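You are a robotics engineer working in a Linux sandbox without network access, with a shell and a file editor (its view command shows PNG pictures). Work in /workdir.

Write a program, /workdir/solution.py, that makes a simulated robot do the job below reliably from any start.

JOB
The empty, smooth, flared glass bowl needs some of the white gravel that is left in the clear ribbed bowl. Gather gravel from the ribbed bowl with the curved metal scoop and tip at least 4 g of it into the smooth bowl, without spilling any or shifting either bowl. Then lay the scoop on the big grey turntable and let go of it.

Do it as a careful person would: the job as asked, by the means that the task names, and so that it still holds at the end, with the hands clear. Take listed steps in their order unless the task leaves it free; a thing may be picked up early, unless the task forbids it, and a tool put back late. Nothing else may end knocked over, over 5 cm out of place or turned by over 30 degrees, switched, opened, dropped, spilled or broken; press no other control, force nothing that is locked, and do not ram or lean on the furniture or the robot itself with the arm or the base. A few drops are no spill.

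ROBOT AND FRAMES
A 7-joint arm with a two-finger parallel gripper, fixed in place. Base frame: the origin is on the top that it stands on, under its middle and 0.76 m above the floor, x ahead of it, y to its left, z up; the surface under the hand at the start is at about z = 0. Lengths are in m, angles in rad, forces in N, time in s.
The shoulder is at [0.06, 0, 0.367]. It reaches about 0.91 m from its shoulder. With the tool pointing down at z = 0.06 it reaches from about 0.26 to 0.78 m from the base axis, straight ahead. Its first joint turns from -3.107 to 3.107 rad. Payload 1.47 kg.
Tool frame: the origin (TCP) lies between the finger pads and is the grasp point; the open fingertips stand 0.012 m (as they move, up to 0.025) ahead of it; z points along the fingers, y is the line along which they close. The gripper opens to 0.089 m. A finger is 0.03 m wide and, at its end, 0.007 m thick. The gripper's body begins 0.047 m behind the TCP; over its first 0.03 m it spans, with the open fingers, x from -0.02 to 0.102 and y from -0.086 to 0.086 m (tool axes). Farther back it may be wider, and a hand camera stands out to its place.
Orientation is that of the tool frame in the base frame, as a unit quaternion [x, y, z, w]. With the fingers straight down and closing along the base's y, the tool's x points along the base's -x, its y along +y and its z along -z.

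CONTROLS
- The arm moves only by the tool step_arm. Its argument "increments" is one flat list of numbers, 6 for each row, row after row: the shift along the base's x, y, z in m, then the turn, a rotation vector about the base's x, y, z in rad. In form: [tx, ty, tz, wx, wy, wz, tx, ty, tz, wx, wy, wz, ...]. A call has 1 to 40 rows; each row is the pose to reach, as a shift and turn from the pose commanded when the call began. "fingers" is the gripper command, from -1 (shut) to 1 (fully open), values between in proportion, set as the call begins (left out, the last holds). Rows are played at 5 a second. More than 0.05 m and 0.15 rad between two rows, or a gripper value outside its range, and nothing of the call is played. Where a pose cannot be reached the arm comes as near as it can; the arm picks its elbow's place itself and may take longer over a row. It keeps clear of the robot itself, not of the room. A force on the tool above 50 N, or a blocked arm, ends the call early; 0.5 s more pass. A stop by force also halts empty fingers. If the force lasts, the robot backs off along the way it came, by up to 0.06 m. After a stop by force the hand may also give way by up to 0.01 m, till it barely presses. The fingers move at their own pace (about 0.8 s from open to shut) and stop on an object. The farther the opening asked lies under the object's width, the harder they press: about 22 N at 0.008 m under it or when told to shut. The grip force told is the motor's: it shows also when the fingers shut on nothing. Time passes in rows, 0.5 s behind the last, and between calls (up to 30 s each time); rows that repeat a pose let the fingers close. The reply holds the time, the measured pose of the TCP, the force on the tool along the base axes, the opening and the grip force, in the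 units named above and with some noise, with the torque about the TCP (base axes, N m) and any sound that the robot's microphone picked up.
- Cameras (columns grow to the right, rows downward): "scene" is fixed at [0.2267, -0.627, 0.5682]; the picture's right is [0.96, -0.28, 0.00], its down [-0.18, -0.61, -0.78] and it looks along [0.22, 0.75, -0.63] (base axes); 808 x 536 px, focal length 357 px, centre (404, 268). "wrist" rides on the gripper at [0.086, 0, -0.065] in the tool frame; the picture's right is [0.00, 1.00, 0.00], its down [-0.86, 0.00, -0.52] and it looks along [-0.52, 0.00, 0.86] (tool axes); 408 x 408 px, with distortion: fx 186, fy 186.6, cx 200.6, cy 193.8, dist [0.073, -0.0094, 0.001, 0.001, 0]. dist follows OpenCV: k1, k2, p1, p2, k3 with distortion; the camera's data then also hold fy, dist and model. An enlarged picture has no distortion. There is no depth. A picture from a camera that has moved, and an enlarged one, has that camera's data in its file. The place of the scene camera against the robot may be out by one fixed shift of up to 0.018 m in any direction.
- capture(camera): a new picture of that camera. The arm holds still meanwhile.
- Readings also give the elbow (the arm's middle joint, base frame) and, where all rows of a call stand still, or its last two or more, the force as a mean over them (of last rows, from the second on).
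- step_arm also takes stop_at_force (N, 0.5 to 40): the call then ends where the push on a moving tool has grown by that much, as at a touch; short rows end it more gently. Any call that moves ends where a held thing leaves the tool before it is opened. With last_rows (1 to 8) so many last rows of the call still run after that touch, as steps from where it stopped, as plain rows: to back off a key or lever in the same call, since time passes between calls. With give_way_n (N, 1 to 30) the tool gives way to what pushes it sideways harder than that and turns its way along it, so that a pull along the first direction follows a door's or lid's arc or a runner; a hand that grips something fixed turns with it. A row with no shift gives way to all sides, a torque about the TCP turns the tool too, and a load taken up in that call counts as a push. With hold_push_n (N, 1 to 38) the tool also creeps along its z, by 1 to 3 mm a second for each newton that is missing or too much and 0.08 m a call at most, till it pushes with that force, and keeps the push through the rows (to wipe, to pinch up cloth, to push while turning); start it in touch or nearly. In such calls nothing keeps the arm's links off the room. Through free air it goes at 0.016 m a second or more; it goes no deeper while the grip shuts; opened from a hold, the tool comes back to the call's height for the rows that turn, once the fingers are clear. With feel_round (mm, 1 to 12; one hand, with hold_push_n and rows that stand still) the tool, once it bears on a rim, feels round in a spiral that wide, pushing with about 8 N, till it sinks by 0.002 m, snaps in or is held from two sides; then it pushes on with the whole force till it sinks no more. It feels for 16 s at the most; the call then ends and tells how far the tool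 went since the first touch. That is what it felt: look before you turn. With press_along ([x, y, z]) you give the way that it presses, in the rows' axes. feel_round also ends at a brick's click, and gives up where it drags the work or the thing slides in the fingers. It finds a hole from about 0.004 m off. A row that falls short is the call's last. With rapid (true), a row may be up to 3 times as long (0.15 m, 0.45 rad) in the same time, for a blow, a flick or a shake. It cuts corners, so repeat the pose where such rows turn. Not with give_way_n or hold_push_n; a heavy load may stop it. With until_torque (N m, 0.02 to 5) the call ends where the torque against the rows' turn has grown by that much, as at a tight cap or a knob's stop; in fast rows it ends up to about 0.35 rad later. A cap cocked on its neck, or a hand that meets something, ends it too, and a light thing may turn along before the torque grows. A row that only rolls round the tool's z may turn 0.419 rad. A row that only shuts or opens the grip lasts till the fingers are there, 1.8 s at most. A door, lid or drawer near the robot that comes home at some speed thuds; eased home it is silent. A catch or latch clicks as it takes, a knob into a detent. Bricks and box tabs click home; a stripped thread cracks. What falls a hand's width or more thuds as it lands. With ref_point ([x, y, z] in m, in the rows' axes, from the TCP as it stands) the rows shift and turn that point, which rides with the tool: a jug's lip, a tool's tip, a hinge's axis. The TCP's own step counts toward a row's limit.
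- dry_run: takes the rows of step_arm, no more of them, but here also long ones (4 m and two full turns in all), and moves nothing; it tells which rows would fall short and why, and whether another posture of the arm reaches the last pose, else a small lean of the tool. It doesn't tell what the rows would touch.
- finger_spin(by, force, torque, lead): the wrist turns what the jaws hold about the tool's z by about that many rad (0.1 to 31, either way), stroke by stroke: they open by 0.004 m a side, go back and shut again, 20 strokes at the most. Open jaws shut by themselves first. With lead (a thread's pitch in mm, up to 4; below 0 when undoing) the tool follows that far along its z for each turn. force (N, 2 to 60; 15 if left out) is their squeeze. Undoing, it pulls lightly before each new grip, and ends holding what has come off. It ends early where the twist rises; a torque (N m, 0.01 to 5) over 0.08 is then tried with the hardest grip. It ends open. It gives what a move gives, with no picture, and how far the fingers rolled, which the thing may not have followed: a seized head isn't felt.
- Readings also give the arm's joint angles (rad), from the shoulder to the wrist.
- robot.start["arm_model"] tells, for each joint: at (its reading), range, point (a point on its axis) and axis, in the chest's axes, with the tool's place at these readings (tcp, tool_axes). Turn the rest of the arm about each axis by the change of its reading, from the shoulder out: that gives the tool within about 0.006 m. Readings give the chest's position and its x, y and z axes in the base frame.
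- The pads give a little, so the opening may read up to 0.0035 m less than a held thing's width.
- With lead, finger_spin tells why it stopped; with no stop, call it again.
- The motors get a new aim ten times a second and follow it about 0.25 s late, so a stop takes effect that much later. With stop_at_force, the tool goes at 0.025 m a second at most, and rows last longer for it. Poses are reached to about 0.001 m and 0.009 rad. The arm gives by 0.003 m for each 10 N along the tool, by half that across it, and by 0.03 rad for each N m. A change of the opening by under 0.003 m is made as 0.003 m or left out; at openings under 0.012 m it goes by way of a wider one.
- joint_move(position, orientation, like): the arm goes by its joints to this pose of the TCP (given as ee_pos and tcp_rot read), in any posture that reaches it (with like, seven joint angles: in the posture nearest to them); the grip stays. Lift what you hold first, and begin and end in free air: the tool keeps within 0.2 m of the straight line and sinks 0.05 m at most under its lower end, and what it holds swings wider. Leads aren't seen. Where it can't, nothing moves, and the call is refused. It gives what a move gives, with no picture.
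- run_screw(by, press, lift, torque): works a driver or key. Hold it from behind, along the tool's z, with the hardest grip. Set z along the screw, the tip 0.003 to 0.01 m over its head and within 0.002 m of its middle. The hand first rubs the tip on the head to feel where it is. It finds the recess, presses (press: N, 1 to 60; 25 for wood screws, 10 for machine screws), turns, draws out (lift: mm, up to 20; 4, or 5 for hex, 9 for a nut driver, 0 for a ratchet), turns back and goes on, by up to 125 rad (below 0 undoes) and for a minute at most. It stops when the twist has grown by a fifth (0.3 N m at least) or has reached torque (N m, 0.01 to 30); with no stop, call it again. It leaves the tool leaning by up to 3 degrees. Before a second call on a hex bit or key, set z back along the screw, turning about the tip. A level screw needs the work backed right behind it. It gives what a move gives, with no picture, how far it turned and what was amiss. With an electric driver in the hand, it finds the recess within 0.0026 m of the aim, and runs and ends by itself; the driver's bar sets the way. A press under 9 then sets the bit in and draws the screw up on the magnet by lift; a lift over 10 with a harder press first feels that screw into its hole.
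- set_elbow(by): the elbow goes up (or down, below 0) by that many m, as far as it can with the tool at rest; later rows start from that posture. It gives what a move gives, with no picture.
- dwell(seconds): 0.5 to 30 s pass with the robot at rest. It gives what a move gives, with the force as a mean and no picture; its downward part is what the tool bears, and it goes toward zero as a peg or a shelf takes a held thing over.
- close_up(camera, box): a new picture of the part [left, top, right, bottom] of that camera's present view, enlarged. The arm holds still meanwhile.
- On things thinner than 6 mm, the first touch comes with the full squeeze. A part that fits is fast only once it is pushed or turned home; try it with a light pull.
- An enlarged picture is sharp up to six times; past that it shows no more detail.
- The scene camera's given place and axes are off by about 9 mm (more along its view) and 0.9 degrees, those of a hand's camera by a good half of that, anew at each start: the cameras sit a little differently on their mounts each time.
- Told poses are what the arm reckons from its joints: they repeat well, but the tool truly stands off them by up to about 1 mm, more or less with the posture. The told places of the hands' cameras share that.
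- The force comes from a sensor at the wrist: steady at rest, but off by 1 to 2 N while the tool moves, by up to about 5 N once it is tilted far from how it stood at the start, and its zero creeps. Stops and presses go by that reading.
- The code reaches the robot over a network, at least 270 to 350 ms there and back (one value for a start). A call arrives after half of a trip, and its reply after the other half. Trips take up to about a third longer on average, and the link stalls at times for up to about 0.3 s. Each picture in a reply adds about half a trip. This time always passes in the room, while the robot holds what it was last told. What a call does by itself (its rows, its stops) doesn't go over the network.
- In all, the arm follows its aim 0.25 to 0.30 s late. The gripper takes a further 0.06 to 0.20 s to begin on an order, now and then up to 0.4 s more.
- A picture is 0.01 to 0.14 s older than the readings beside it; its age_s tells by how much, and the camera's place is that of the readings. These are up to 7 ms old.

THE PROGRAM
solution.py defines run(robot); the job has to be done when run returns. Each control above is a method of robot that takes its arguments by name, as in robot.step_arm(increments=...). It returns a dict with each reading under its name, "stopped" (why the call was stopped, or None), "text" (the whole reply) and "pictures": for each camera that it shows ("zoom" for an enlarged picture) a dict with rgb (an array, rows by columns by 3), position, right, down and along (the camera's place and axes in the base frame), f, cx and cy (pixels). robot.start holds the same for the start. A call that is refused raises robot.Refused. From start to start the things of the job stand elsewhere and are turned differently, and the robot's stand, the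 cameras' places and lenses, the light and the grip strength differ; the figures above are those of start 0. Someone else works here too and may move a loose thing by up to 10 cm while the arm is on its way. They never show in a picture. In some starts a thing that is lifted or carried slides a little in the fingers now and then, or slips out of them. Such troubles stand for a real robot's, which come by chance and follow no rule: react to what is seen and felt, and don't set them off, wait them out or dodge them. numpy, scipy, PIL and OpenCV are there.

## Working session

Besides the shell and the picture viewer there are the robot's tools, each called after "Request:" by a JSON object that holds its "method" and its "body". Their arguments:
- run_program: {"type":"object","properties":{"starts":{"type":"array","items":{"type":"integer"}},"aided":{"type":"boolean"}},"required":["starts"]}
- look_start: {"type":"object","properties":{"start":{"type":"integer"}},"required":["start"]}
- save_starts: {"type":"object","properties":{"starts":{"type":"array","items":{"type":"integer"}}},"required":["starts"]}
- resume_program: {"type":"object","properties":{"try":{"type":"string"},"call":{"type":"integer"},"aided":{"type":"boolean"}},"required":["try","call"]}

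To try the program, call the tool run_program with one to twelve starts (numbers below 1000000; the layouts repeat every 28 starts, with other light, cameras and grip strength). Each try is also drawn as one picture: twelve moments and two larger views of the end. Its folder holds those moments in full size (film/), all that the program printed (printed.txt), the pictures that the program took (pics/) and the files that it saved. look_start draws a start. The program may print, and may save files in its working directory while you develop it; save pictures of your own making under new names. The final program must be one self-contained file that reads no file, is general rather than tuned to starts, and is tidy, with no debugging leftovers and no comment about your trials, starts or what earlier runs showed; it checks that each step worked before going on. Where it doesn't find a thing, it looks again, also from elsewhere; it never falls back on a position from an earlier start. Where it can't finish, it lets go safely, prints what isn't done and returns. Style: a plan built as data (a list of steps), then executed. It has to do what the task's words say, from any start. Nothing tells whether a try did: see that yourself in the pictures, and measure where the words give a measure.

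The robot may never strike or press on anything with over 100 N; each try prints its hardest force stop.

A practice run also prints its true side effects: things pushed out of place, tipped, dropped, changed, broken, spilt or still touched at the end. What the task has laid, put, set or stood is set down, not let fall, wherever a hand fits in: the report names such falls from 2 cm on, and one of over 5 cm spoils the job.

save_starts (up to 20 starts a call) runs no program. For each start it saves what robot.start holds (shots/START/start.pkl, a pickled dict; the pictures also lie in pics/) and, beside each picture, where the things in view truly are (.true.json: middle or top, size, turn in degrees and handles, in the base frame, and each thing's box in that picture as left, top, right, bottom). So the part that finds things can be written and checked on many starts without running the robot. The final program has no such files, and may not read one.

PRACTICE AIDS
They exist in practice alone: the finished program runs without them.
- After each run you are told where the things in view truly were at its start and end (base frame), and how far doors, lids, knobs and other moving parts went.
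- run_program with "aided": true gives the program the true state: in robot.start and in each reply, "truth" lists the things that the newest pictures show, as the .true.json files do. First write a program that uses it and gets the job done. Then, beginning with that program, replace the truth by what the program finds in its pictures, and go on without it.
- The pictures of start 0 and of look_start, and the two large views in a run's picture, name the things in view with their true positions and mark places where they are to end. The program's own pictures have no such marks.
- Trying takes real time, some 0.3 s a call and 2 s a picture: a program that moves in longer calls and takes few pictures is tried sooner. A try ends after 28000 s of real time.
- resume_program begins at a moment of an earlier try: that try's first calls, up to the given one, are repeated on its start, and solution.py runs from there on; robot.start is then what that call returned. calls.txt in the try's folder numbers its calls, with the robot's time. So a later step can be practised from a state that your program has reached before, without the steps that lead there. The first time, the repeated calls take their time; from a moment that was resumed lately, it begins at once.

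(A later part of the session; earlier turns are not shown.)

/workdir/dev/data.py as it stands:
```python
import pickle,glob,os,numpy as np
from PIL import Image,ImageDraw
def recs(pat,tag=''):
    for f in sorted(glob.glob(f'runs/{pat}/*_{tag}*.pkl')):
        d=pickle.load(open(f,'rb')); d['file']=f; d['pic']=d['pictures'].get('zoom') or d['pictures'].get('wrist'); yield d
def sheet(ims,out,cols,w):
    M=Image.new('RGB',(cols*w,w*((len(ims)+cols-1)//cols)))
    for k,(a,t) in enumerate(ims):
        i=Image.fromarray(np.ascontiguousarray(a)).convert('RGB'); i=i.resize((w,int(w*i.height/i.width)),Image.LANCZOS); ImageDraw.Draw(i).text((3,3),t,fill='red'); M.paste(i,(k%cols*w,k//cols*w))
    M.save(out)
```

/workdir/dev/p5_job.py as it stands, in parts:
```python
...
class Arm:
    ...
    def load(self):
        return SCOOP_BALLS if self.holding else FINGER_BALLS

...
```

Request:
{"method": "run_program", "body": {"starts": [28,29,30,31,32,33,34,35,37,39,40,41], "aided": true}}

```text
start 28: the program ran to its end; ended at 101 s after 64 calls; force stops 0; side effects: none; picture: runs/016_start28/film.png
truly, at the start (base frame, m): metal scoop middle [0.796, -0.006, 0.021], turned -162.0 degrees; ribbed bowl middle [0.325, 0.26, 0.044], turned 5.0 degrees; flared bowl middle [0.597, 0.283, 0.047], turned 32.0 degrees; turntable top [0.842, 0.278, 0.027], turned 0.0 degrees
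truly, at the end (base frame, m): metal scoop middle [0.796, -0.006, 0.021], turned -162.0 degrees; ribbed bowl middle [0.325, 0.26, 0.044], turned 5.0 degrees; flared bowl middle [0.597, 0.283, 0.047], turned 32.0 degrees; turntable top [0.842, 0.278, 0.027], turned 0.0 degrees
truly, parts that move: black can trigger turns from 0 (shut) to 17 (open) degrees: -0 at the start, -0 to -0 on the way, -0 at the end; gold can trigger turns from 0 (shut) to 17 (open) degrees: -0 at the start, -0 to -0 on the way, -0 at the end; paint remover bottle trigger turns from 0 (shut) to 20 (open) degrees: -0 at the start, -0 to -0 on the way, -0 at the end
1.00 g0.038] [19 a0.49 v0.46 gnan]
      #10 turnta r0.04 [514 a0.97 v1.00 g0.169] [514 a0.97 v1.00 g0.168] [514 a0.97 v1.00 g0.169]
      #11 turnta r0.04 [514 a0.97 v1.00 g0.169] [514 a0.97 v1.00 g0.169] [514 a0.97 v1.00 g0.169]
      #12 turnta r0.60 [850 a0.49 v0.79 g0.004] [850 a0.49 v0.79 g0.004] [954 a0.30 v0.78 g0.009]
      #13 turnta r0.60 [483 a0.74 v0.71 g0.040] [894 a0.43 v0.56 g0.010] [1037 a0.43 v0.50 g0.006]
      #14 turnta r0.60 [520 a0.78 v0.89 g0.031] [5 a0.61 v0.49 g0.004] [5 a0.61 v0.49 g0.004]
      #15 turnta r0.04 [524 a0.73 v0.88 g0.124]
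      #16 turnta r0.04 [3 a0.60 v0.50 g0.004] [3 a0.60 v0.50 g0.004]
      #17 turnta r0.04 [3 a0.60 v0.50 g0.004] [3 a0.60 v0.50 g0.004]
Could not find the things: not seen: turntable.
findthings t=52.0
      #18 turnta r0.60 [531 a0.74 v0.76 g0.041] [531 a0.74 v0.76 g0.041] [531 a0.74 v0.76 g0.041]
      #19 turnta r0.04 [0 a0.65 v1.00 g0.003] [0 a0.65 v1.00 g0.003] [0 a0.65 v1.00 g0.003]
      #19 scoop r0.60 [5/0 a0.78 v1.00] [266/159 a0.51 v0.81] [56/-175 a0.49 v1.00]
      #20 scoop r0.04 [1/0 a0.89 v1.00] [38/-160 a0.39 v1.00]
      #21 turnta r0.60 [18 a0.45 v0.38 gnan] [300 a0.34 v1.00 g0.014] [1019 a0.34 v0.45 gnan]
      #22 turnta r0.60 [513 a0.70 v0.69 g0.050] [495 a0.50 v0.75 g0.043] [181 a0.43 v0.61 g0.004]
      #23 turnta r0.60 [515 a0.87 v1.00 g0.037] [21 a0.49 v0.46 gnan] [927 a0.46 v0.92 g0.005]
      #24 turnta r0.04 [515 a0.97 v1.00 g0.168] [515 a0.97 v1.00 g0.168] [515 a0.97 v1.00 g0.168]
      #25 turnta r0.60 [849 a0.50 v0.81 g0.004] [849 a0.50 v0.81 g0.004] [872 a0.35 v1.00 g0.008]
      #26 turnta r0.60 [484 a0.74 v0.72 g0.038] [506 a0.43 v0.81 g0.039] [548 a0.43 v0.76 g0.048]
      #27 turnta r0.04 [482 a0.73 v0.70 g0.113] [482 a0.73 v0.70 g0.113]
      #28 turnta r0.60 [521 a0.79 v0.89 g0.031] [4 a0.61 v0.49 g0.005] [4 a0.61 v0.49 g0.005]
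      #29 turnta r0.04 [524 a0.75 v0.88 g0.124]
      #30 turnta r0.04 [3 a0.60 v0.50 g0.004]
      #31 turnta r0.04 [3 a0.60 v0.50 g0.004]
Could not find the things: not seen: turntable.
findthings t=93.9
      #32 turnta r0.60 [531 a0.76 v0.75 g0.040] [531 a0.76 v0.75 g0.040] [2 a0.71 v1.00 g0.004]
      #33 turnta r0.04 [0 a0.70 v1.00 g0.003] [0 a0.70 v1.00 g0.003] [0 a0.70 v1.00 g0.003]
      #33 scoop r0.60 [6/0 a0.77 v1.00] [562/30 a0.74 v1.00] [57/-175 a0.51 v1.00]
      #34 scoop r0.04 [1/0 a0.89 v1.00] [39/-159 a0.41 v1.00]
Done: at least 0 g of gravel show in the smooth bowl, and the scoop lies on the turntable.
end t= 95.6

start 29: the program ran to its end; ended at 35 s after 21 calls; force stops 0; side effects: none; picture: runs/016_start29/film.png
truly, at the start (base frame, m): metal scoop middle [0.492, -0.02, 0.021], turned 8.0 degrees; ribbed bowl middle [0.083, 0.37, 0.044], turned 101.0 degrees; flared bowl middle [0.399, 0.251, 0.047], turned -65.0 degrees; turntable top [0.742, 0.278, 0.027], turned 0.0 degrees; sheet of paper middle [0.54, 0.489, 0.003], its own corners [[0.418, 0.452, 0.016], [0.522, 0.361, 0.001], [0.665, 0.523, 0.001], [0.562, 0.613, 0.018]], 100% lying open; black spray paint can middle [0.17, 0.64, 0.114], turned 0.0 degrees
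truly, at the end (base frame, m): metal scoop middle [0.492, -0.02, 0.021], turned 8.0 degrees; ribbed bowl middle [0.083, 0.37, 0.044], turned 101.0 degrees; flared bowl middle [0.399, 0.251, 0.047], turned -65.0 degrees; turntable top [0.742, 0.278, 0.027], turned 0.0 degrees
truly, parts that move: gold can trigger turns from 0 (shut) to 17 (open) degrees: -0 at the start, -0 to -0 on the way, -0 at the end
findthings t=0.0
      #2 ribbed r0.60 [638 a0.71 v1.00 g0.003] [318 a0.48 v0.50 g0.006] [689 a0.40 v1.00 g0.003]
      #2 turnta r0.60 [7 a0.76 v1.00 g0.003] [376 a0.50 v0.50 g0.006] [341 a0.37 v1.00 g0.004]
      #3 turnta r0.04 [6 a0.81 v1.00 g0.001] [6 a0.81 v1.00 g0.001] [6 a0.81 v1.00 g0.001]
      #3 smooth r0.60 [2 a0.72 v0.58 g0.007] [298 a0.50 v1.00 g0.003] [298 a0.50 v1.00 g0.003]
      #4 smooth r0.04 [1 a0.69 v0.55 g0.010] [1 a0.69 v0.55 g0.010] [1 a0.69 v0.55 g0.010]
      #4 scoop r0.60 [4/-5 a0.76 v0.62] [5/-6 a0.75 v0.62] [38/1 a0.63 v0.86]
      #5 scoop r0.04 [4/-2 a0.67 v0.57]
      #6 scoop r0.04 [4/-2 a0.67 v0.57]
      #7 scoop r0.04 [4/-2 a0.67 v0.57] [42/174 a0.64 v0.93] [53/-6 a0.44 v0.81]
      #8 ribbed r0.60 [643 a0.62 v0.54 g0.005] [892 a0.31 v1.00 g0.006] [1285 a0.31 v0.71 g0.010]
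      #8 smooth r0.60 [297 a0.58 v0.61 g0.006] [301 a0.29 v0.82 g0.010] [811 a0.28 v0.66 g0.007]
      #8 scoop r0.60 [642/169 a0.76 v0.80] [3/0 a0.64 v0.60] [229/-9 a0.57 v0.91]
      #9 scoop r0.04 [636/172 a0.76 v0.90] [616/159 a0.63 v1.00] [620/174 a0.59 v1.00]
      #10 ribbed r0.60 [584 a0.68 v0.58 g0.004] [584 a0.68 v0.58 g0.004] [657 a0.44 v1.00 g0.009]
      #10 smooth r0.60 [258 a0.64 v0.67 g0.007] [573 a0.40 v0.62 g0.008] [480 a0.39 v1.00 g0.015]
      #11 smooth r0.04 [262 a0.51 v0.70 g0.006]
      #12 ribbed r0.60 [606 a0.77 v0.74 g0.003] [606 a0.77 v0.74 g0.003] [4 a0.75 v0.67 g0.055]
      #13 ribbed r0.04 [1 a0.71 v0.61 g0.176] [2 a0.70 v0.61 g0.174] [2 a0.70 v0.61 g0.173]
      #13 smooth r0.60 [3 a0.86 v1.00 g0.005] [318 a0.60 v0.76 g0.057] [318 a0.59 v0.76 g0.056]
      #14 smooth r0.04 [3 a0.99 v1.00 g0.006] [3 a0.99 v1.00 g0.006]
Done: at least 0 g of gravel show in the smooth bowl, and the scoop lies on the turntable.
end t= 32.1

start 30: the program ran to its end; ended at 21 s after 14 calls; force stops 0; side effects: none; picture: runs/016_start30/film.png
truly, at the start (base frame, m): metal scoop middle [0.599, -0.046, 0.021], turned -145.0 degrees; ribbed bowl middle [0.206, 0.344, 0.044], turned -73.0 degrees; flared bowl middle [0.488, 0.197, 0.047], turned -130.0 degrees; turntable top [0.742, 0.228, 0.027], turned 0.0 degrees
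truly, at the end (base frame, m): metal scoop middle [0.599, -0.046, 0.021], turned -145.0 degrees; ribbed bowl middle [0.206, 0.344, 0.044], turned -73.0 degrees; flared bowl middle [0.488, 0.197, 0.047], turned -130.0 degrees; turntable top [0.742, 0.228, 0.027], turned 0.0 degrees; gold can trigger middle [0.266, 0.64, 0.201], turned to -0.0 degrees (shut 0.0, open 17.0); black spray paint can middle [0.17, 0.59, 0.114], turned 0.0 degrees; gold spray paint can middle [0.29, 0.66, 0.114], turned 40.0 degrees
truly, parts that move: gold can trigger turns from 0 (shut) to 17 (open) degrees: -0 at the start, -0 to -0 on the way, -0 at the end
findthings t=0.0
      #2 ribbed r0.60 [521 a0.77 v1.00 g0.003] [21 a0.48 v0.43 gnan] [564 a0.42 v1.00 g0.003]
      #2 turnta r0.60 [1 a0.80 v1.00 g0.003] [252 a0.43 v1.00 g0.005] [355 a0.42 v1.00 g0.005]
      #3 turnta r0.04 [2 a0.92 v1.00 g0.003] [29 a0.50 v1.00 g0.003]
      #3 smooth r0.60 [4 a0.91 v1.00 g0.005] [203 a0.46 v1.00 g0.003] [203 a0.46 v1.00 g0.003]
      #4 smooth r0.04 [1 a0.99 v1.00 g0.007] [1 a0.99 v1.00 g0.007]
      #4 scoop r0.60 [6/1 a0.80 v1.00] [46/-178 a0.65 v0.78] [31/1 a0.62 v0.96]
      #5 scoop r0.04 [3/0 a0.89 v1.00]
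      #6 ribbed r0.60 [527 a0.66 v0.62 g0.005] [296 a0.38 v0.33 g0.006] [587 a0.35 v1.00 g0.012]
      #7 ribbed r0.60 [6 a0.84 v0.88 g0.080] [472 a0.60 v0.50 g0.005] [487 a0.56 v0.44 g0.004]
      #8 ribbed r0.04 [1 a0.89 v0.72 g0.216] [1 a0.89 v0.72 g0.217] [47 a0.09 v0.61 g0.150]
Done: at least 0 g of gravel show in the smooth bowl, and the scoop lies on the turntable.
end t= 19.6

start 31: the program ran to its end; ended at 21 s after 13 calls; force stops 0; side effects: none; picture: runs/016_start31/film.png
truly, at the start (base frame, m): metal scoop middle [0.62, 0.009, 0.021], turned -122.0 degrees; ribbed bowl middle [0.266, 0.373, 0.044], turned -114.0 degrees; flared bowl middle [0.533, 0.258, 0.047], turned -83.0 degrees; turntable top [0.842, 0.278, 0.027], turned 0.0 degrees
truly, at the end (base frame, m): metal scoop middle [0.62, 0.009, 0.021], turned -122.0 degrees; ribbed bowl middle [0.266, 0.373, 0.044], turned -114.0 degrees; flared bowl middle [0.533, 0.258, 0.047], turned -83.0 degrees; turntable top [0.842, 0.278, 0.027], turned 0.0 degrees; black can trigger middle [0.239, 0.64, 0.201], turned to -0.0 degrees (shut 0.0, open 17.0); gold can trigger middle [0.366, 0.69, 0.201], turned to -0.0 degrees (shut 0.0, open 17.0); black spray paint can middle [0.27, 0.64, 0.114], turned 0.0 degrees
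truly, parts that move: black can trigger turns from 0 (shut) to 17 (open) degrees: -0 at the start, -0 to -0 on the way, -0 at the end; gold can trigger turns from 0 (shut) to 17 (open) degrees: -0 at the start, -0 to -0 on the way, -0 at the end
findthings t=0.0
      #2 ribbed r0.60 [5 a0.83 v0.73 gnan] [547 a0.71 v1.00 g0.002] [597 a0.42 v0.74 g0.002]
      #2 turnta r0.60 [607 a0.80 v0.72 gnan] [608 a0.80 v0.72 gnan] [3 a0.74 v1.00 g0.002]
      #3 turnta r0.04 [2 a0.87 v1.00 g0.002]
      #3 smooth r0.60 [4 a0.89 v1.00 g0.006] [261 a0.57 v0.66 gnan] [261 a0.57 v0.66 gnan]
      #4 smooth r0.04 [2 a1.00 v1.00 g0.007] [2 a1.00 v1.00 g0.007] [2 a1.00 v1.00 g0.007]
      #4 scoop r0.60 [2/-2 a0.80 v1.00] [574/179 a0.68 v1.00] [179/127 a0.51 v0.74]
      #5 scoop r0.04 [0/0 a0.93 v1.00] [31/-164 a0.48 v1.00]
      #6 ribbed r0.60 [291 a0.47 v0.38 g0.012] [288 a0.45 v0.36 g0.011] [551 a0.45 v0.38 g0.012]
      #7 ribbed r0.60 [5 a0.84 v1.00 g0.094] [5 a0.84 v1.00 g0.093] [313 a0.45 v0.81 g0.003]
      #8 ribbed r0.04 [1 a0.97 v1.00 g0.228] [1 a0.97 v1.00 g0.228] [1 a0.97 v1.00 g0.227]
Done: at least 0 g of gravel show in the smooth bowl, and the scoop lies on the turntable.
end t= 19.4

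start 32: the program ran to its end; ended at 22 s after 14 calls; force stops 0; side effects: none; picture: runs/016_start32/film.png
truly, at the start (base frame, m): metal scoop middle [0.561, 0.035, 0.021], turned -77.0 degrees; ribbed bowl middle [0.178, 0.42, 0.044], turned -176.0 degrees; flared bowl middle [0.429, 0.295, 0.047], turned -97.0 degrees; turntable top [0.742, 0.278, 0.027], turned 0.0 degrees; black spray paint can middle [0.17, 0.64, 0.114], turned 0.0 degrees; sheet of paper middle [0.54, 0.489, 0.003], its own corners [[0.418, 0.452, 0.016], [0.522, 0.361, 0.001], [0.665, 0.523, 0.001], [0.562, 0.613, 0.018]], 100% lying open; wire stand middle [0.579, 0.494, 0.015], turned to -0.0 degrees (shut 0.0, open 60.0); glue gun middle [0.597, 0.513, 0.031], turned 45.0 degrees; loaded glue stick middle [0.616, 0.532, 0.092], slid to 0.03 (shut 0.0, open 0.1)
truly, at the end (base frame, m): metal scoop middle [0.561, 0.035, 0.021], turned -77.0 degrees; ribbed bowl middle [0.178, 0.42, 0.044], turned -176.0 degrees; flared bowl middle [0.429, 0.295, 0.047], turned -97.0 degrees; turntable top [0.742, 0.278, 0.027], turned 0.0 degrees; gold can trigger middle [0.266, 0.69, 0.201], turned to -0.0 degrees (shut 0.0, open 17.0); black spray paint can middle [0.17, 0.64, 0.114], turned 0.0 degrees; gold spray paint can middle [0.29, 0.71, 0.114], turned 40.0 degrees
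truly, parts that move: wire stand turns from 0 (shut) to 60 (open) degrees: -0 at the start, -0 to -0 on the way, -0 at the end; loaded glue stick slides from 0 (shut) to 100 (open) mm: 30 at the start, 30 to 30 on the way, 30 at the end; gold can trigger turns from 0 (shut) to 17 (open) degrees: -0 at the start, -0 to -0 on the way, -0 at the end
findthings t=0.0
      #2 ribbed r0.60 [556 a0.73 v1.00 g0.004] [588 a0.43 v1.00 g0.004] [260 a0.41 v0.83 g0.006]
      #2 turnta r0.60 [4 a0.76 v1.00 g0.004] [331 a0.44 v0.85 g0.005] [338 a0.41 v0.83 g0.005]
      #3 turnta r0.04 [5 a0.88 v1.00 g0.003] [5 a0.88 v1.00 g0.003] [30 a0.46 v1.00 g0.003]
      #3 smooth r0.60 [6 a0.75 v0.91 g0.007] [255 a0.47 v1.00 g0.005] [255 a0.47 v1.00 g0.005]
      #4 smooth r0.04 [5 a0.99 v0.92 g0.010] [5 a0.99 v0.92 g0.010] [5 a0.99 v0.92 g0.010]
      #4 scoop r0.60 [5/0 a0.78 v1.00] [525/-58 a0.73 v1.00] [531/126 a0.49 v1.00]
      #5 scoop r0.04 [5/0 a0.83 v1.00] [46/173 a0.47 v0.84]
      #6 ribbed r0.60 [564 a0.56 v0.47 g0.006] [566 a0.28 v0.82 g0.012] [583 a0.27 v0.86 g0.009]
      #7 ribbed r0.60 [7 a0.84 v1.00 g0.039] [499 a0.68 v0.58 g0.005] [551 a0.46 v1.00 g0.010]
      #8 ribbed r0.04 [5 a0.93 v0.81 g0.166] [5 a0.93 v0.81 g0.166] [5 a0.93 v0.81 g0.166]
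Done: at least 0 g of gravel show in the smooth bowl, and the scoop lies on the turntable.
end t= 20.7

start 33: the program ran to its end; ended at 23 s after 14 calls; force stops 0; side effects: none; picture: runs/016_start33/film.png
truly, at the start (base frame, m): metal scoop middle [0.631, 0.029, 0.021], turned 150.0 degrees; ribbed bowl middle [0.215, 0.407, 0.044], turned -149.0 degrees; flared bowl middle [0.522, 0.29, 0.047], turned -116.0 degrees; turntable top [0.792, 0.278, 0.027], turned 0.0 degrees; gold can trigger middle [0.316, 0.69, 0.201], turned to -0.0 degrees (shut 0.0, open 17.0); black spray paint can middle [0.22, 0.64, 0.114], turned 0.0 degrees; sheet of paper middle [0.59, 0.489, 0.003], its own corners [[0.468, 0.452, 0.016], [0.572, 0.361, 0.001], [0.715, 0.523, 0.001], [0.612, 0.613, 0.018]], 100% lying open; gold spray paint can middle [0.34, 0.71, 0.114], turned 40.0 degrees; wire stand middle [0.629, 0.494, 0.015], turned to -0.0 degrees (shut 0.0, open 60.0); loaded glue stick middle [0.666, 0.532, 0.092], slid to 0.03 (shut 0.0, open 0.1)
truly, at the end (base frame, m): metal scoop middle [0.631, 0.029, 0.021], turned 150.0 degrees; ribbed bowl middle [0.215, 0.407, 0.044], turned -149.0 degrees; flared bowl middle [0.522, 0.29, 0.047], turned -116.0 degrees; turntable top [0.792, 0.278, 0.027], turned 0.0 degrees; gold can trigger middle [0.316, 0.69, 0.201], turned to -0.0 degrees (shut 0.0, open 17.0); black spray paint can middle [0.22, 0.64, 0.114], turned 0.0 degrees
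truly, parts that move: gold can trigger turns from 0 (shut) to 17 (open) degrees: -0 at the start, -0 to -0 on the way, -0 at the end; wire stand turns from 0 (shut) to 60 (open) degrees: -0 at the start, -0 to -0 on the way, -0 at the end; loaded glue stick slides from 0 (shut) to 100 (open) mm: 30 at the start, 30 to 30 on the way, 30 at the end
findthings t=0.0
      #2 ribbed r0.60 [564 a0.71 v1.00 g0.003] [598 a0.45 v1.00 g0.004] [343 a0.45 v1.00 g0.006]
      #2 turnta r0.60 [3 a0.73 v1.00 g0.003] [247 a0.45 v1.00 g0.005] [357 a0.42 v1.00 g0.005]
      #3 turnta r0.04 [3 a0.84 v1.00 g0.003] [3 a0.84 v1.00 g0.003] [3 a0.84 v1.00 g0.003]
      #3 smooth r0.60 [1 a0.70 v1.00 g0.006] [211 a0.49 v1.00 g0.004] [214 a0.48 v1.00 g0.004]
      #4 smooth r0.04 [4 a0.99 v1.00 g0.008] [4 a0.99 v1.00 g0.008]
      #4 scoop r0.60 [5/0 a0.76 v1.00] [525/90 a0.66 v1.00] [37/-1 a0.63 v1.00]
      #5 scoop r0.04 [6/0 a0.88 v1.00]
      #6 ribbed r0.60 [568 a0.54 v0.44 g0.007] [740 a0.38 v0.69 g0.007] [511 a0.38 v0.75 g0.005]
      #7 ribbed r0.60 [8 a0.87 v1.00 g0.044] [506 a0.57 v0.47 g0.007] [506 a0.57 v0.47 g0.007]
      #8 ribbed r0.04 [4 a0.98 v1.00 g0.176] [4 a0.98 v1.00 g0.176] [4 a0.98 v1.00 g0.176]
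Done: at least 0 g of gravel show in the smooth bowl, and the scoop lies on the turntable.
end t= 21.5

start 34: the program ran to its end; ended at 37 s after 23 calls; force stops 0; side effects: none; picture: runs/016_start34/film.png
truly, at the start (base frame, m): metal scoop middle [0.504, -0.462, 0.021], turned -108.0 degrees; ribbed bowl middle [0.347, 0.038, 0.044], turned -167.0 degrees; flared bowl middle [0.569, -0.155, 0.047], turned 15.0 degrees; turntable top [0.757, -0.363, 0.027], turned -45.0 degrees; black spray paint can middle [0.608, 0.297, 0.114], turned -45.0 degrees; gold can trigger middle [0.712, 0.265, 0.201], turned to -0.0 degrees (shut 0.0, open 17.0); gold spray paint can middle [0.742, 0.262, 0.114], turned -5.0 degrees; sheet of paper middle [0.763, -0.072, 0.003], its own corners [[0.651, -0.011, 0.016], [0.66, -0.149, 0.001], [0.875, -0.135, 0.001], [0.866, 0.001, 0.018]], 100% lying open; large wooden ball middle [0.829, 0.143, 0.017], turned -45.0 degrees; wire stand middle [0.794, -0.095, 0.015], turned to -0.0 degrees (shut 0.0, open 60.0); small clay pot middle [0.576, 0.421, 0.04], turned -45.0 degrees; loaded glue stick middle [0.847, -0.094, 0.092], slid to 0.03 (shut 0.0, open 0.1); glue gun middle [0.82, -0.095, 0.031], turned 0.0 degrees; large wooden ball middle [0.848, 0.121, 0.017], turned -179.0 degrees; glue gun trigger middle [0.823, -0.095, 0.038], turned to -0.0 degrees (shut 0.0, open 18.0); large wooden ball middle [0.853, 0.159, 0.017], turned -22.0 degrees
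truly, at the end (base frame, m): metal scoop middle [0.504, -0.462, 0.021], turned -108.0 degrees; ribbed bowl middle [0.347, 0.038, 0.044], turned -167.0 degrees; flared bowl middle [0.569, -0.155, 0.047], turned 15.0 degrees; turntable top [0.757, -0.363, 0.027], turned -45.0 degrees; black can trigger middle [0.586, 0.319, 0.201], turned to -0.0 degrees (shut 0.0, open 17.0); paint remover bottle trigger middle [0.355, 0.617, 0.225], turned to -0.0 degrees (shut 0.0, open 20.0)
truly, parts that move: gold can trigger turns from 0 (shut) to 17 (open) degrees: -0 at the start, -0 to -0 on the way, -0 at the end; wire stand turns from 0 (shut) to 60 (open) degrees: -0 at the start, -0 to -0 on the way, -0 at the end; loaded glue stick slides from 0 (shut) to 100 (open) mm: 30 at the start, 30 to 30 on the way, 30 at the end; glue gun trigger turns from 0 (shut) to 18 (open) degrees: -0 at the start, -0 to -0 on the way, -0 at the end; black can trigger turns from 0 (shut) to 17 (open) degrees: -0 at the start, -0 to -0 on the way, -0 at the end; paint remover bottle trigger turns from 0 (shut) to 20 (open) degrees: -0 at the start, -0 to -0 on the way, -0 at the end
findthings t=0.0
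      #2 ribbed r0.60 [495 a0.59 v0.51 g0.008] [495 a0.59 v0.51 g0.008] [295 a0.52 v0.63 g0.006]
      #2 turnta r0.60 [32 a0.61 v0.51 g0.005] [27 a0.59 v0.50 g0.005] [240 a0.55 v0.68 g0.004]
      #3 turnta r0.04 [12 a0.60 v0.50 g0.005] [12 a0.60 v0.50 g0.005] [45 a0.51 v0.56 g0.005]
      #4 turnta r0.04 [12 a0.60 v0.50 g0.005] [12 a0.60 v0.50 g0.005] [44 a0.53 v0.56 g0.005]
      #5 turnta r0.04 [242 a0.46 v0.62 g0.004]
      #5 smooth r0.60 [6 a0.75 v1.00 g0.009] [177 a0.61 v0.55 g0.009] [347 a0.37 v1.00 g0.008]
      #6 smooth r0.04 [5 a0.87 v0.86 g0.011] [5 a0.87 v0.86 g0.011]
      #6 scoop r0.60 [866/160 a0.58 v1.00] [532/93 a0.56 v1.00] [816/-50 a0.55 v1.00]
      #7 scoop r0.04 [869/160 a0.44 v1.00] [848/67 a0.37 v1.00] [871/-123 a0.34 v1.00]
      #8 scoop r0.04 [518/98 a0.42 v1.00] [573/109 a0.35 v1.00] [573/109 a0.35 v1.00]
      #9 scoop r0.04 [805/-56 a0.44 v1.00] [785/129 a0.41 v0.92] [857/-88 a0.38 v1.00]
      #10 ribbed r0.60 [541 a0.69 v1.00 g0.005] [656 a0.45 v0.92 g0.007] [656 a0.45 v0.91 g0.007]
      #10 turnta r0.60 [2 a0.72 v1.00 g0.005] [264 a0.43 v1.00 g0.008] [375 a0.41 v0.88 g0.009]
      #11 turnta r0.04 [4 a0.87 v1.00 g0.003] [4 a0.87 v1.00 g0.003]
      #11 scoop r0.60 [4/0 a0.80 v1.00] [545/-53 a0.74 v1.00] [730/-129 a0.54 v0.60]
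      #12 scoop r0.04 [5/0 a0.81 v1.00]
      #13 ribbed r0.60 [578 a0.41 v1.00 g0.014] [590 a0.40 v0.82 g0.006] [590 a0.40 v0.82 g0.006]
      #14 ribbed r0.60 [8 a0.82 v0.83 g0.070] [1 a0.81 v0.82 g0.072] [316 a0.51 v0.45 g0.008]
      #15 ribbed r0.04 [3 a0.96 v0.83 g0.205] [3 a0.96 v0.83 g0.205] [4 a0.96 v0.83 g0.206]
Done: at least 0 g of gravel show in the smooth bowl, and the scoop lies on the turntable.
end t= 35.6

start 35: the program ran to its end; ended at 20 s after 11 calls; force stops 0; side effects: none; picture: runs/016_start35/film.png
truly, at the start (base frame, m): metal scoop middle [0.34, -0.364, 0.021], turned 30.0 degrees; ribbed bowl middle [0.317, 0.19, 0.044], turned 168.0 degrees; flared bowl middle [0.493, -0.044, 0.047], turned 49.0 degrees; turntable top [0.686, -0.292, 0.027], turned -45.0 degrees
truly, at the end (base frame, m): metal scoop middle [0.34, -0.364, 0.021], turned 30.0 degrees; ribbed bowl middle [0.317, 0.19, 0.044], turned 168.0 degrees; flared bowl middle [0.493, -0.044, 0.047], turned 49.0 degrees; turntable top [0.686, -0.292, 0.027], turned -45.0 degrees
truly, parts that move: black can trigger turns from 0 (shut) to 17 (open) degrees: -0 at the start, -0 to -0 on the way, -0 at the end; gold can trigger turns from 0 (shut) to 17 (open) degrees: -0 at the start, -0 to -0 on the way, -0 at the end
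findthings t=0.0
      #2 ribbed r0.60 [5 a0.82 v0.84 g0.059] [540 a0.75 v0.71 g0.007] [313 a0.50 v0.76 g0.007]
      #3 ribbed r0.04 [2 a0.85 v0.71 g0.183] [55 a0.10 v0.56 g0.151]
      #3 turnta r0.60 [617 a0.76 v0.86 g0.060] [1 a0.75 v0.67 g0.005] [18 a0.75 v0.72 g0.005]
      #4 turnta r0.04 [1 a0.80 v0.71 g0.004] [36 a0.59 v0.78 g0.004]
      #4 smooth r0.60 [2 a0.68 v0.77 g0.012] [246 a0.60 v0.76 g0.007] [246 a0.60 v0.76 g0.007]
      #5 smooth r0.04 [5 a0.92 v0.76 g0.014] [5 a0.92 v0.76 g0.014] [29 a0.17 v0.74 g0.007]
      #5 scoop r0.60 [920/25 a0.54 v0.84] [829/-173 a0.53 v1.00] [1105/72 a0.52 v0.62]
      #6 scoop r0.60 [4/0 a0.74 v0.76] [3/0 a0.74 v0.77] [582/-22 a0.56 v1.00]
      #7 scoop r0.04 [2/0 a0.81 v0.77] [49/177 a0.31 v0.57]
Done: at least 0 g of gravel show in the smooth bowl, and the scoop lies on the turntable.
end t= 16.3

start 37: the program ran to its end; ended at 25 s after 14 calls; force stops 0; side effects: none; picture: runs/016_start37/film.png
truly, at the start (base frame, m): metal scoop middle [0.654, -0.031, 0.021], turned -21.0 degrees; ribbed bowl middle [0.191, 0.333, 0.044], turned 77.0 degrees; flared bowl middle [0.474, 0.241, 0.047], turned 24.0 degrees; turntable top [0.792, 0.278, 0.027], turned 0.0 degrees
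truly, at the end (base frame, m): metal scoop middle [0.654, -0.031, 0.021], turned -21.0 degrees; ribbed bowl middle [0.191, 0.333, 0.044], turned 77.0 degrees; flared bowl middle [0.474, 0.241, 0.047], turned 24.0 degrees; turntable top [0.792, 0.278, 0.027], turned 0.0 degrees; gold can trigger middle [0.316, 0.69, 0.201], turned to -0.0 degrees (shut 0.0, open 17.0); black spray paint can middle [0.22, 0.64, 0.114], turned 0.0 degrees
truly, parts that move: gold can trigger turns from 0 (shut) to 17 (open) degrees: -0 at the start, -0 to -0 on the way, -0 at the end
findthings t=0.0
      #2 ribbed r0.60 [571 a0.66 v1.00 g0.004] [637 a0.42 v1.00 g0.005] [479 a0.39 v1.00 g0.008]
      #2 turnta r0.60 [6 a0.69 v1.00 g0.004] [342 a0.40 v1.00 g0.007] [335 a0.34 v1.00 g0.006]
      #3 turnta r0.04 [4 a0.88 v1.00 g0.004] [4 a0.88 v1.00 g0.004] [4 a0.88 v1.00 g0.004]
      #3 smooth r0.60 [1 a0.87 v1.00 g0.007] [271 a0.49 v1.00 g0.004] [261 a0.48 v1.00 g0.005]
      #4 smooth r0.04 [1 a0.99 v1.00 g0.007] [1 a0.99 v1.00 g0.007] [1 a0.99 v1.00 g0.007]
      #4 scoop r0.60 [4/-2 a0.80 v1.00] [33/-164 a0.55 v1.00] [32/6 a0.55 v1.00]
      #5 scoop r0.04 [1/0 a0.90 v1.00] [1/0 a0.90 v1.00] [53/176 a0.44 v1.00]
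      #6 ribbed r0.60 [569 a0.53 v0.46 g0.008] [564 a0.35 v1.00 g0.023] [564 a0.35 v1.00 g0.024]
      #7 ribbed r0.60 [4 a0.73 v0.67 g0.099] [522 a0.55 v0.44 g0.010] [614 a0.39 v0.99 g0.012]
      #8 ribbed r0.04 [1 a0.72 v0.58 g0.233] [26 a0.12 v0.50 g0.229] [26 a0.12 v0.50 g0.229]
Done: at least 0 g of gravel show in the smooth bowl, and the scoop lies on the turntable.
end t= 23.0

start 39: the program ran to its end; ended at 53 s after 33 calls; force stops 0; side effects: none; picture: runs/016_start39/film.png
truly, at the start (base frame, m): metal scoop middle [0.318, -0.006, 0.021], turned 134.0 degrees; ribbed bowl middle [0.852, -0.288, 0.044], turned 180.0 degrees; flared bowl middle [0.619, -0.272, 0.047], turned -108.0 degrees; turntable top [0.308, -0.278, 0.027], turned 180.0 degrees; glue gun plug middle [0.04, -0.4, 0.041], turned 180.0 degrees; outlet switch middle [0.039, -0.322, 0.039], turned to 14.0 degrees (shut -14.0, open 14.0); turntable plate middle [0.308, -0.278, 0.022], turned to 0.0 degrees (shut 0.0, open 360.0); desk fan vanes middle [-0.105, -0.564, 0.265], turned to 0.0 degrees (shut 0.0, open 180.0); round wooden plaque middle [0.1, -0.2, 0.006], turned -160.0 degrees; glue gun cord middle [0.223, -0.553, 0.011]; loaded glue stick middle [0.434, -0.532, 0.092], slid to 0.03 (shut 0.0, open 0.1); sanding block middle [-0.035, -0.195, 0.015], turned -105.0 degrees; desk fan speed dial middle [-0.082, -0.548, 0.047], turned to 0.0 degrees (shut 0.0, open 120.0); glue gun middle [0.453, -0.513, 0.031], turned -135.0 degrees; glue gun trigger middle [0.451, -0.515, 0.038], turned to -0.0 degrees (shut 0.0, open 18.0); desk fan middle [-0.139, -0.588, 0.2], turned 125.0 degrees
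truly, at the end (base frame, m): metal scoop middle [0.318, -0.006, 0.021], turned 134.0 degrees; ribbed bowl middle [0.852, -0.288, 0.044], turned 180.0 degrees; flared bowl middle [0.619, -0.272, 0.047], turned -108.0 degrees; turntable top [0.308, -0.278, 0.027], turned 180.0 degrees; turntable plate middle [0.308, -0.278, 0.022], turned to 0.0 degrees (shut 0.0, open 360.0)
truly, parts that move: outlet switch turns from -14 (shut) to 14 (open) degrees: 14 at the start, 14 to 14 on the way, 14 at the end; turntable plate turns from 0 (shut) to 360 (open) degrees: 0 at the start, 0 to 0 on the way, 0 at the end; desk fan vanes turns from 0 (shut) to 180 (open) degrees: 0 at the start, 0 to 0 on the way, 0 at the end; loaded glue stick slides from 0 (shut) to 100 (open) mm: 30 at the start, 30 to 30 on the way, 30 at the end; desk fan speed dial turns from 0 (shut) to 120 (open) degrees: 0 at the start, 0 to 0 on the way, 0 at the end; glue gun trigger turns from 0 (shut) to 18 (open) degrees: -0 at the start, -0 to -0 on the way, -0 at the end
.47 g0.005] [542 a0.47 v0.46 gnan]
      #4 turnta r0.04 [340 a0.47 v0.50 g0.004] [347 a0.44 v0.50 g0.004] [348 a0.31 v0.57 g0.007]
      #5 turnta r0.04 [347 a0.44 v0.50 g0.004] [347 a0.44 v0.50 g0.004] [348 a0.32 v0.57 g0.007]
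      #5 smooth r0.60 [2 a0.68 v0.53 g0.011] [189 a0.54 v0.51 g0.018] [383 a0.40 v0.83 g0.005]
      #6 smooth r0.04 [2 a0.70 v0.57 g0.016]
      #6 scoop r0.60 [12/-2 a0.67 v0.67] [657/-137 a0.60 v1.00] [429/42 a0.55 v1.00]
      #7 scoop r0.04 [28/-4 a0.41 v0.50] [24/-91 a0.25 v0.57]
      #8 scoop r0.04 [606/45 a0.65 v0.92] [655/-139 a0.60 v1.00] [655/-139 a0.60 v1.00]
      #9 scoop r0.04 [402/-130 a0.53 v1.00] [428/42 a0.50 v1.00]
      #10 ribbed r0.60 [5 a0.83 v1.00 g0.056] [5 a0.83 v1.00 g0.057] [521 a0.68 v0.81 g0.003]
      #11 ribbed r0.04 [5 a0.90 v1.00 g0.183]
      #11 turnta r0.60 [588 a0.79 v1.00 g0.045] [0 a0.65 v0.80 g0.003] [0 a0.65 v0.80 g0.003]
      #12 turnta r0.04 [0 a0.69 v0.58 g0.003] [0 a0.69 v0.58 g0.003]
      #13 turnta r0.04 [0 a0.69 v0.58 g0.003] [0 a0.69 v0.58 g0.003]
      #13 smooth r0.60 [4 a0.77 v1.00 g0.006] [180 a0.61 v1.00 g0.045] [250 a0.49 v1.00 g0.056]
      #14 smooth r0.04 [2 a0.99 v1.00 g0.007] [2 a0.99 v1.00 g0.007]
      #14 scoop r0.60 [11/-5 a0.69 v0.59] [569/92 a0.55 v1.00] [590/-74 a0.55 v1.00]
      #15 scoop r0.04 [6/-1 a0.51 v0.43] [20/176 a0.40 v0.50]
      #16 scoop r0.04 [573/90 a0.46 v1.00] [574/90 a0.46 v1.00]
      #17 scoop r0.04 [589/-76 a0.58 v1.00] [567/97 a0.57 v1.00] [588/-78 a0.55 v1.00]
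      #18 turnta r0.60 [584 a0.42 v0.75 g0.008] [592 a0.25 v0.83 g0.009] [1088 a0.25 v0.87 g0.008]
      #18 scoop r0.60 [418/40 a0.63 v0.80] [762/-138 a0.62 v1.00] [770/56 a0.53 v1.00]
      #19 scoop r0.04 [417/40 a0.59 v0.87] [417/40 a0.59 v0.87] [439/52 a0.53 v1.00]
      #20 scoop r0.04 [781/61 a0.60 v1.00] [761/-140 a0.60 v1.00] [798/39 a0.51 v0.95]
      #21 turnta r0.60 [3 a0.42 v0.41 g0.003] [296 a0.38 v0.83 g0.010] [236 a0.34 v0.75 g0.015]
      #21 scoop r0.60 [206/126 a0.85 v0.86] [3/0 a0.68 v0.85] [608/42 a0.56 v0.96]
      #22 scoop r0.04 [186/134 a0.62 v0.70] [193/135 a0.53 v0.99] [206/139 a0.38 v0.65]
      #23 scoop r0.04 [4/0 a0.86 v0.84] [3/2 a0.83 v0.85] [38/-167 a0.49 v0.98]
      #24 turnta r0.60 [2 a0.65 v1.00 g0.003] [541 a0.56 v0.57 g0.009] [546 a0.44 v0.48 g0.081]
      #25 turnta r0.04 [1 a0.92 v1.00 g0.003] [1 a0.92 v1.00 g0.003] [1 a0.92 v1.00 g0.003]
Done: at least 0 g of gravel show in the smooth bowl, and the scoop lies on the turntable.
end t= 51.7

start 40: the program ran to its end; ended at 49 s after 29 calls; force stops 0; side effects: none; picture: runs/016_start40/film.png
truly, at the start (base frame, m): metal scoop middle [0.369, 0.043, 0.021], turned 161.0 degrees; ribbed bowl middle [0.796, -0.269, 0.044], turned -178.0 degrees; flared bowl middle [0.54, -0.261, 0.047], turned 170.0 degrees; turntable top [0.308, -0.278, 0.027], turned 180.0 degrees
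truly, at the end (base frame, m): metal scoop middle [0.369, 0.043, 0.021], turned 161.0 degrees; ribbed bowl middle [0.796, -0.269, 0.044], turned -178.0 degrees; flared bowl middle [0.54, -0.261, 0.047], turned 170.0 degrees; turntable top [0.308, -0.278, 0.027], turned 180.0 degrees; turntable plate middle [0.308, -0.278, 0.022], turned to 0.0 degrees (shut 0.0, open 360.0)
truly, parts that move: turntable plate turns from 0 (shut) to 360 (open) degrees: 0 at the start, 0 to 0 on the way, 0 at the end
findthings t=0.0
      #2 ribbed r0.60 [40 a0.54 v0.54 g0.078] [4 a0.47 v0.43 g0.091] [70 a0.46 v0.56 g0.045]
      #3 ribbed r0.04 [6 a0.54 v0.47 g0.201] [31 a0.36 v0.54 g0.175] [31 a0.36 v0.54 g0.175]
      #4 ribbed r0.04 [6 a0.54 v0.46 g0.199] [31 a0.35 v0.54 g0.170]
      #5 ribbed r0.04 [31 a0.35 v0.54 g0.175] [66 a0.34 v0.57 g0.093] [97 a0.23 v0.71 g0.011]
      #5 turnta r0.60 [493 a0.54 v0.57 g0.087] [493 a0.54 v0.57 g0.087] [234 a0.47 v0.38 g0.006]
      #5 smooth r0.60 [211 a0.60 v0.61 g0.038] [3 a0.59 v0.46 g0.013] [235 a0.48 v0.49 g0.088]
      #6 smooth r0.04 [212 a0.45 v0.60 g0.108] [172 a0.30 v0.64 g0.021]
      #6 scoop r0.60 [2/3 a0.67 v0.60] [587/-165 a0.57 v1.00] [357/15 a0.51 v1.00]
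      #7 scoop r0.04 [3/0 a0.51 v0.45] [58/-176 a0.26 v0.48]
      #8 scoop r0.04 [586/-167 a0.61 v1.00] [633/16 a0.44 v1.00] [573/28 a0.42 v1.00]
      #9 ribbed r0.60 [9 a0.81 v1.00 g0.089] [468 a0.51 v0.49 g0.004] [468 a0.51 v0.49 g0.004]
      #10 ribbed r0.04 [4 a0.96 v1.00 g0.218]
      #10 turnta r0.60 [520 a0.80 v1.00 g0.075] [10 a0.52 v0.50 g0.004] [285 a0.52 v0.75 g0.006]
      #10 smooth r0.60 [0 a0.87 v1.00 g0.006] [215 a0.52 v1.00 g0.079] [179 a0.47 v0.70 g0.004]
      #11 smooth r0.04 [1 a0.99 v1.00 g0.007] [1 a0.99 v1.00 g0.007]
      #11 scoop r0.60 [611/-96 a0.80 v1.00] [599/65 a0.53 v1.00] [775/-166 a0.51 v0.60]
      #12 scoop r0.04 [591/73 a0.56 v1.00] [624/-105 a0.55 v1.00] [604/63 a0.44 v1.00]
      #13 turnta r0.60 [586 a0.31 v0.72 g0.009] [586 a0.31 v0.72 g0.009] [586 a0.31 v0.72 g0.009]
      #13 scoop r0.60 [341/13 a0.63 v0.80] [698/-165 a0.62 v1.00] [591/-177 a0.59 v1.00]
      #14 scoop r0.04 [354/10 a0.60 v1.00] [339/13 a0.57 v0.89] [353/8 a0.53 v0.77]
      #15 scoop r0.04 [698/-167 a0.62 v1.00] [697/-167 a0.62 v1.00] [723/11 a0.49 v1.00]
      #16 scoop r0.04 [572/-162 a0.55 v1.00] [568/-168 a0.52 v1.00] [607/24 a0.41 v1.00]
      #17 turnta r0.60 [297 a0.43 v0.83 g0.029] [297 a0.43 v0.83 g0.029] [10 a0.39 v0.43 g0.004]
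      #17 scoop r0.60 [2/3 a0.77 v1.00] [35/-2 a0.68 v1.00] [551/21 a0.58 v0.89]
      #18 scoop r0.04 [6/0 a0.81 v1.00] [30/-2 a0.52 v1.00]
      #19 turnta r0.60 [3 a0.65 v1.00 g0.004] [3 a0.65 v1.00 g0.004] [543 a0.61 v0.54 g0.104]
      #20 turnta r0.04 [2 a0.93 v1.00 g0.003] [2 a0.93 v1.00 g0.003] [31 a0.52 v1.00 g0.003]
Done: at least 0 g of gravel show in the smooth bowl, and the scoop lies on the turntable.
end t= 47.8

start 41: the program ran to its end; ended at 24 s after 14 calls; force stops 0; side effects: none; picture: runs/016_start41/film.png
truly, at the start (base frame, m): metal scoop middle [0.521, 0.014, 0.021], turned 138.0 degrees; ribbed bowl middle [0.13, 0.416, 0.044], turned -6.0 degrees; flared bowl middle [0.41, 0.24, 0.047], turned 0.0 degrees; turntable top [0.742, 0.228, 0.027], turned 0.0 degrees; black spray paint can middle [0.17, 0.59, 0.114], turned 0.0 degrees; gold spray paint can middle [0.29, 0.66, 0.114], turned 40.0 degrees; sheet of paper middle [0.54, 0.439, 0.003], its own corners [[0.418, 0.402, 0.016], [0.522, 0.311, 0.001], [0.665, 0.473, 0.001], [0.562, 0.563, 0.018]], 100% lying open; loaded glue stick middle [0.616, 0.482, 0.092], slid to 0.03 (shut 0.0, open 0.1); wire stand middle [0.579, 0.444, 0.015], turned to -0.0 degrees (shut 0.0, open 60.0); glue gun middle [0.597, 0.463, 0.031], turned 45.0 degrees; glue gun trigger middle [0.599, 0.465, 0.038], turned to -0.0 degrees (shut 0.0, open 18.0); large wooden ball middle [0.435, 0.637, 0.017], turned 0.0 degrees; large wooden ball middle [0.464, 0.635, 0.017], turned -134.0 degrees; large wooden ball middle [0.493, 0.633, 0.017], turned 92.0 degrees; large wooden ball middle [0.441, 0.665, 0.017], turned 23.0 degrees; large wooden ball middle [0.47, 0.663, 0.017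], turned 69.0 degrees
truly, at the end (base frame, m): metal scoop middle [0.521, 0.014, 0.021], turned 138.0 degrees; ribbed bowl middle [0.13, 0.416, 0.044], turned -6.0 degrees; flared bowl middle [0.41, 0.24, 0.047], turned 0.0 degrees; turntable top [0.742, 0.228, 0.027], turned 0.0 degrees; gold can trigger middle [0.266, 0.64, 0.201], turned to -0.0 degrees (shut 0.0, open 17.0); black spray paint can middle [0.17, 0.59, 0.114], turned 0.0 degrees; gold spray paint can middle [0.29, 0.66, 0.114], turned 40.0 degrees
truly, parts that move: loaded glue stick slides from 0 (shut) to 100 (open) mm: 30 at the start, 30 to 30 on the way, 30 at the end; wire stand turns from 0 (shut) to 60 (open) degrees: -0 at the start, -0 to -0 on the way, -0 at the end; glue gun trigger turns from 0 (shut) to 18 (open) degrees: -0 at the start, -0 to -0 on the way, -0 at the end; gold can trigger turns from 0 (shut) to 17 (open) degrees: -0 at the start, -0 to -0 on the way, -0 at the end
findthings t=0.0
      #2 ribbed r0.60 [617 a0.77 v1.00 g0.004] [309 a0.43 v0.82 g0.006] [310 a0.43 v0.83 g0.005]
      #2 turnta r0.60 [2 a0.80 v1.00 g0.004] [364 a0.45 v0.83 g0.005] [364 a0.45 v0.83 g0.005]
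      #3 turnta r0.04 [2 a0.91 v1.00 g0.003] [2 a0.91 v1.00 g0.003]
      #3 smooth r0.60 [3 a0.89 v0.95 g0.006] [295 a0.49 v1.00 g0.004] [296 a0.49 v1.00 g0.004]
      #4 smooth r0.04 [1 a0.99 v1.00 g0.008] [1 a0.99 v1.00 g0.008] [43 a0.22 v0.76 g0.006]
      #4 scoop r0.60 [3/0 a0.81 v1.00] [498/95 a0.70 v1.00] [496/-79 a0.63 v1.00]
      #5 scoop r0.04 [0/-1 a0.91 v1.00] [41/170 a0.36 v0.99]
      #6 ribbed r0.60 [627 a0.67 v0.65 g0.005] [615 a0.38 v0.83 g0.008] [572 a0.35 v0.58 g0.005]
      #7 ribbed r0.60 [5 a0.83 v1.00 g0.062] [560 a0.64 v0.53 g0.005] [560 a0.64 v0.53 g0.005]
      #8 ribbed r0.04 [1 a0.95 v0.81 g0.195] [1 a0.95 v0.81 g0.194] [32 a0.13 v0.54 g0.158]
Done: at least 0 g of gravel show in the smooth bowl, and the scoop lies on the turntable.
end t= 22.1
```

```bash
cd /workdir; cat > /tmp/a.py <<'E'
import sys; sys.path.insert(0,'dev')
from data import *
L=[(29,2),(29,8),(29,9),(29,10),(29,12),(28,18),(28,19),(39,2),(39,10),(39,21),(39,22),(39,8),(40,12),(40,15),(34,2)]
ims=[]
for s,n in L:
    f=glob.glob(f'runs/016_start{s}/{n:03d}_*.pkl')[0]; d=pickle.load(open(f,'rb')); p=d['pictures'].get('zoom') or d['pictures'].get('wrist'); ims.append((p['rgb'],f[5:]))
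sheet(ims,'/tmp/s1.png',5,340)
E
python3 /tmp/a.py
```

```text
(no output)
```

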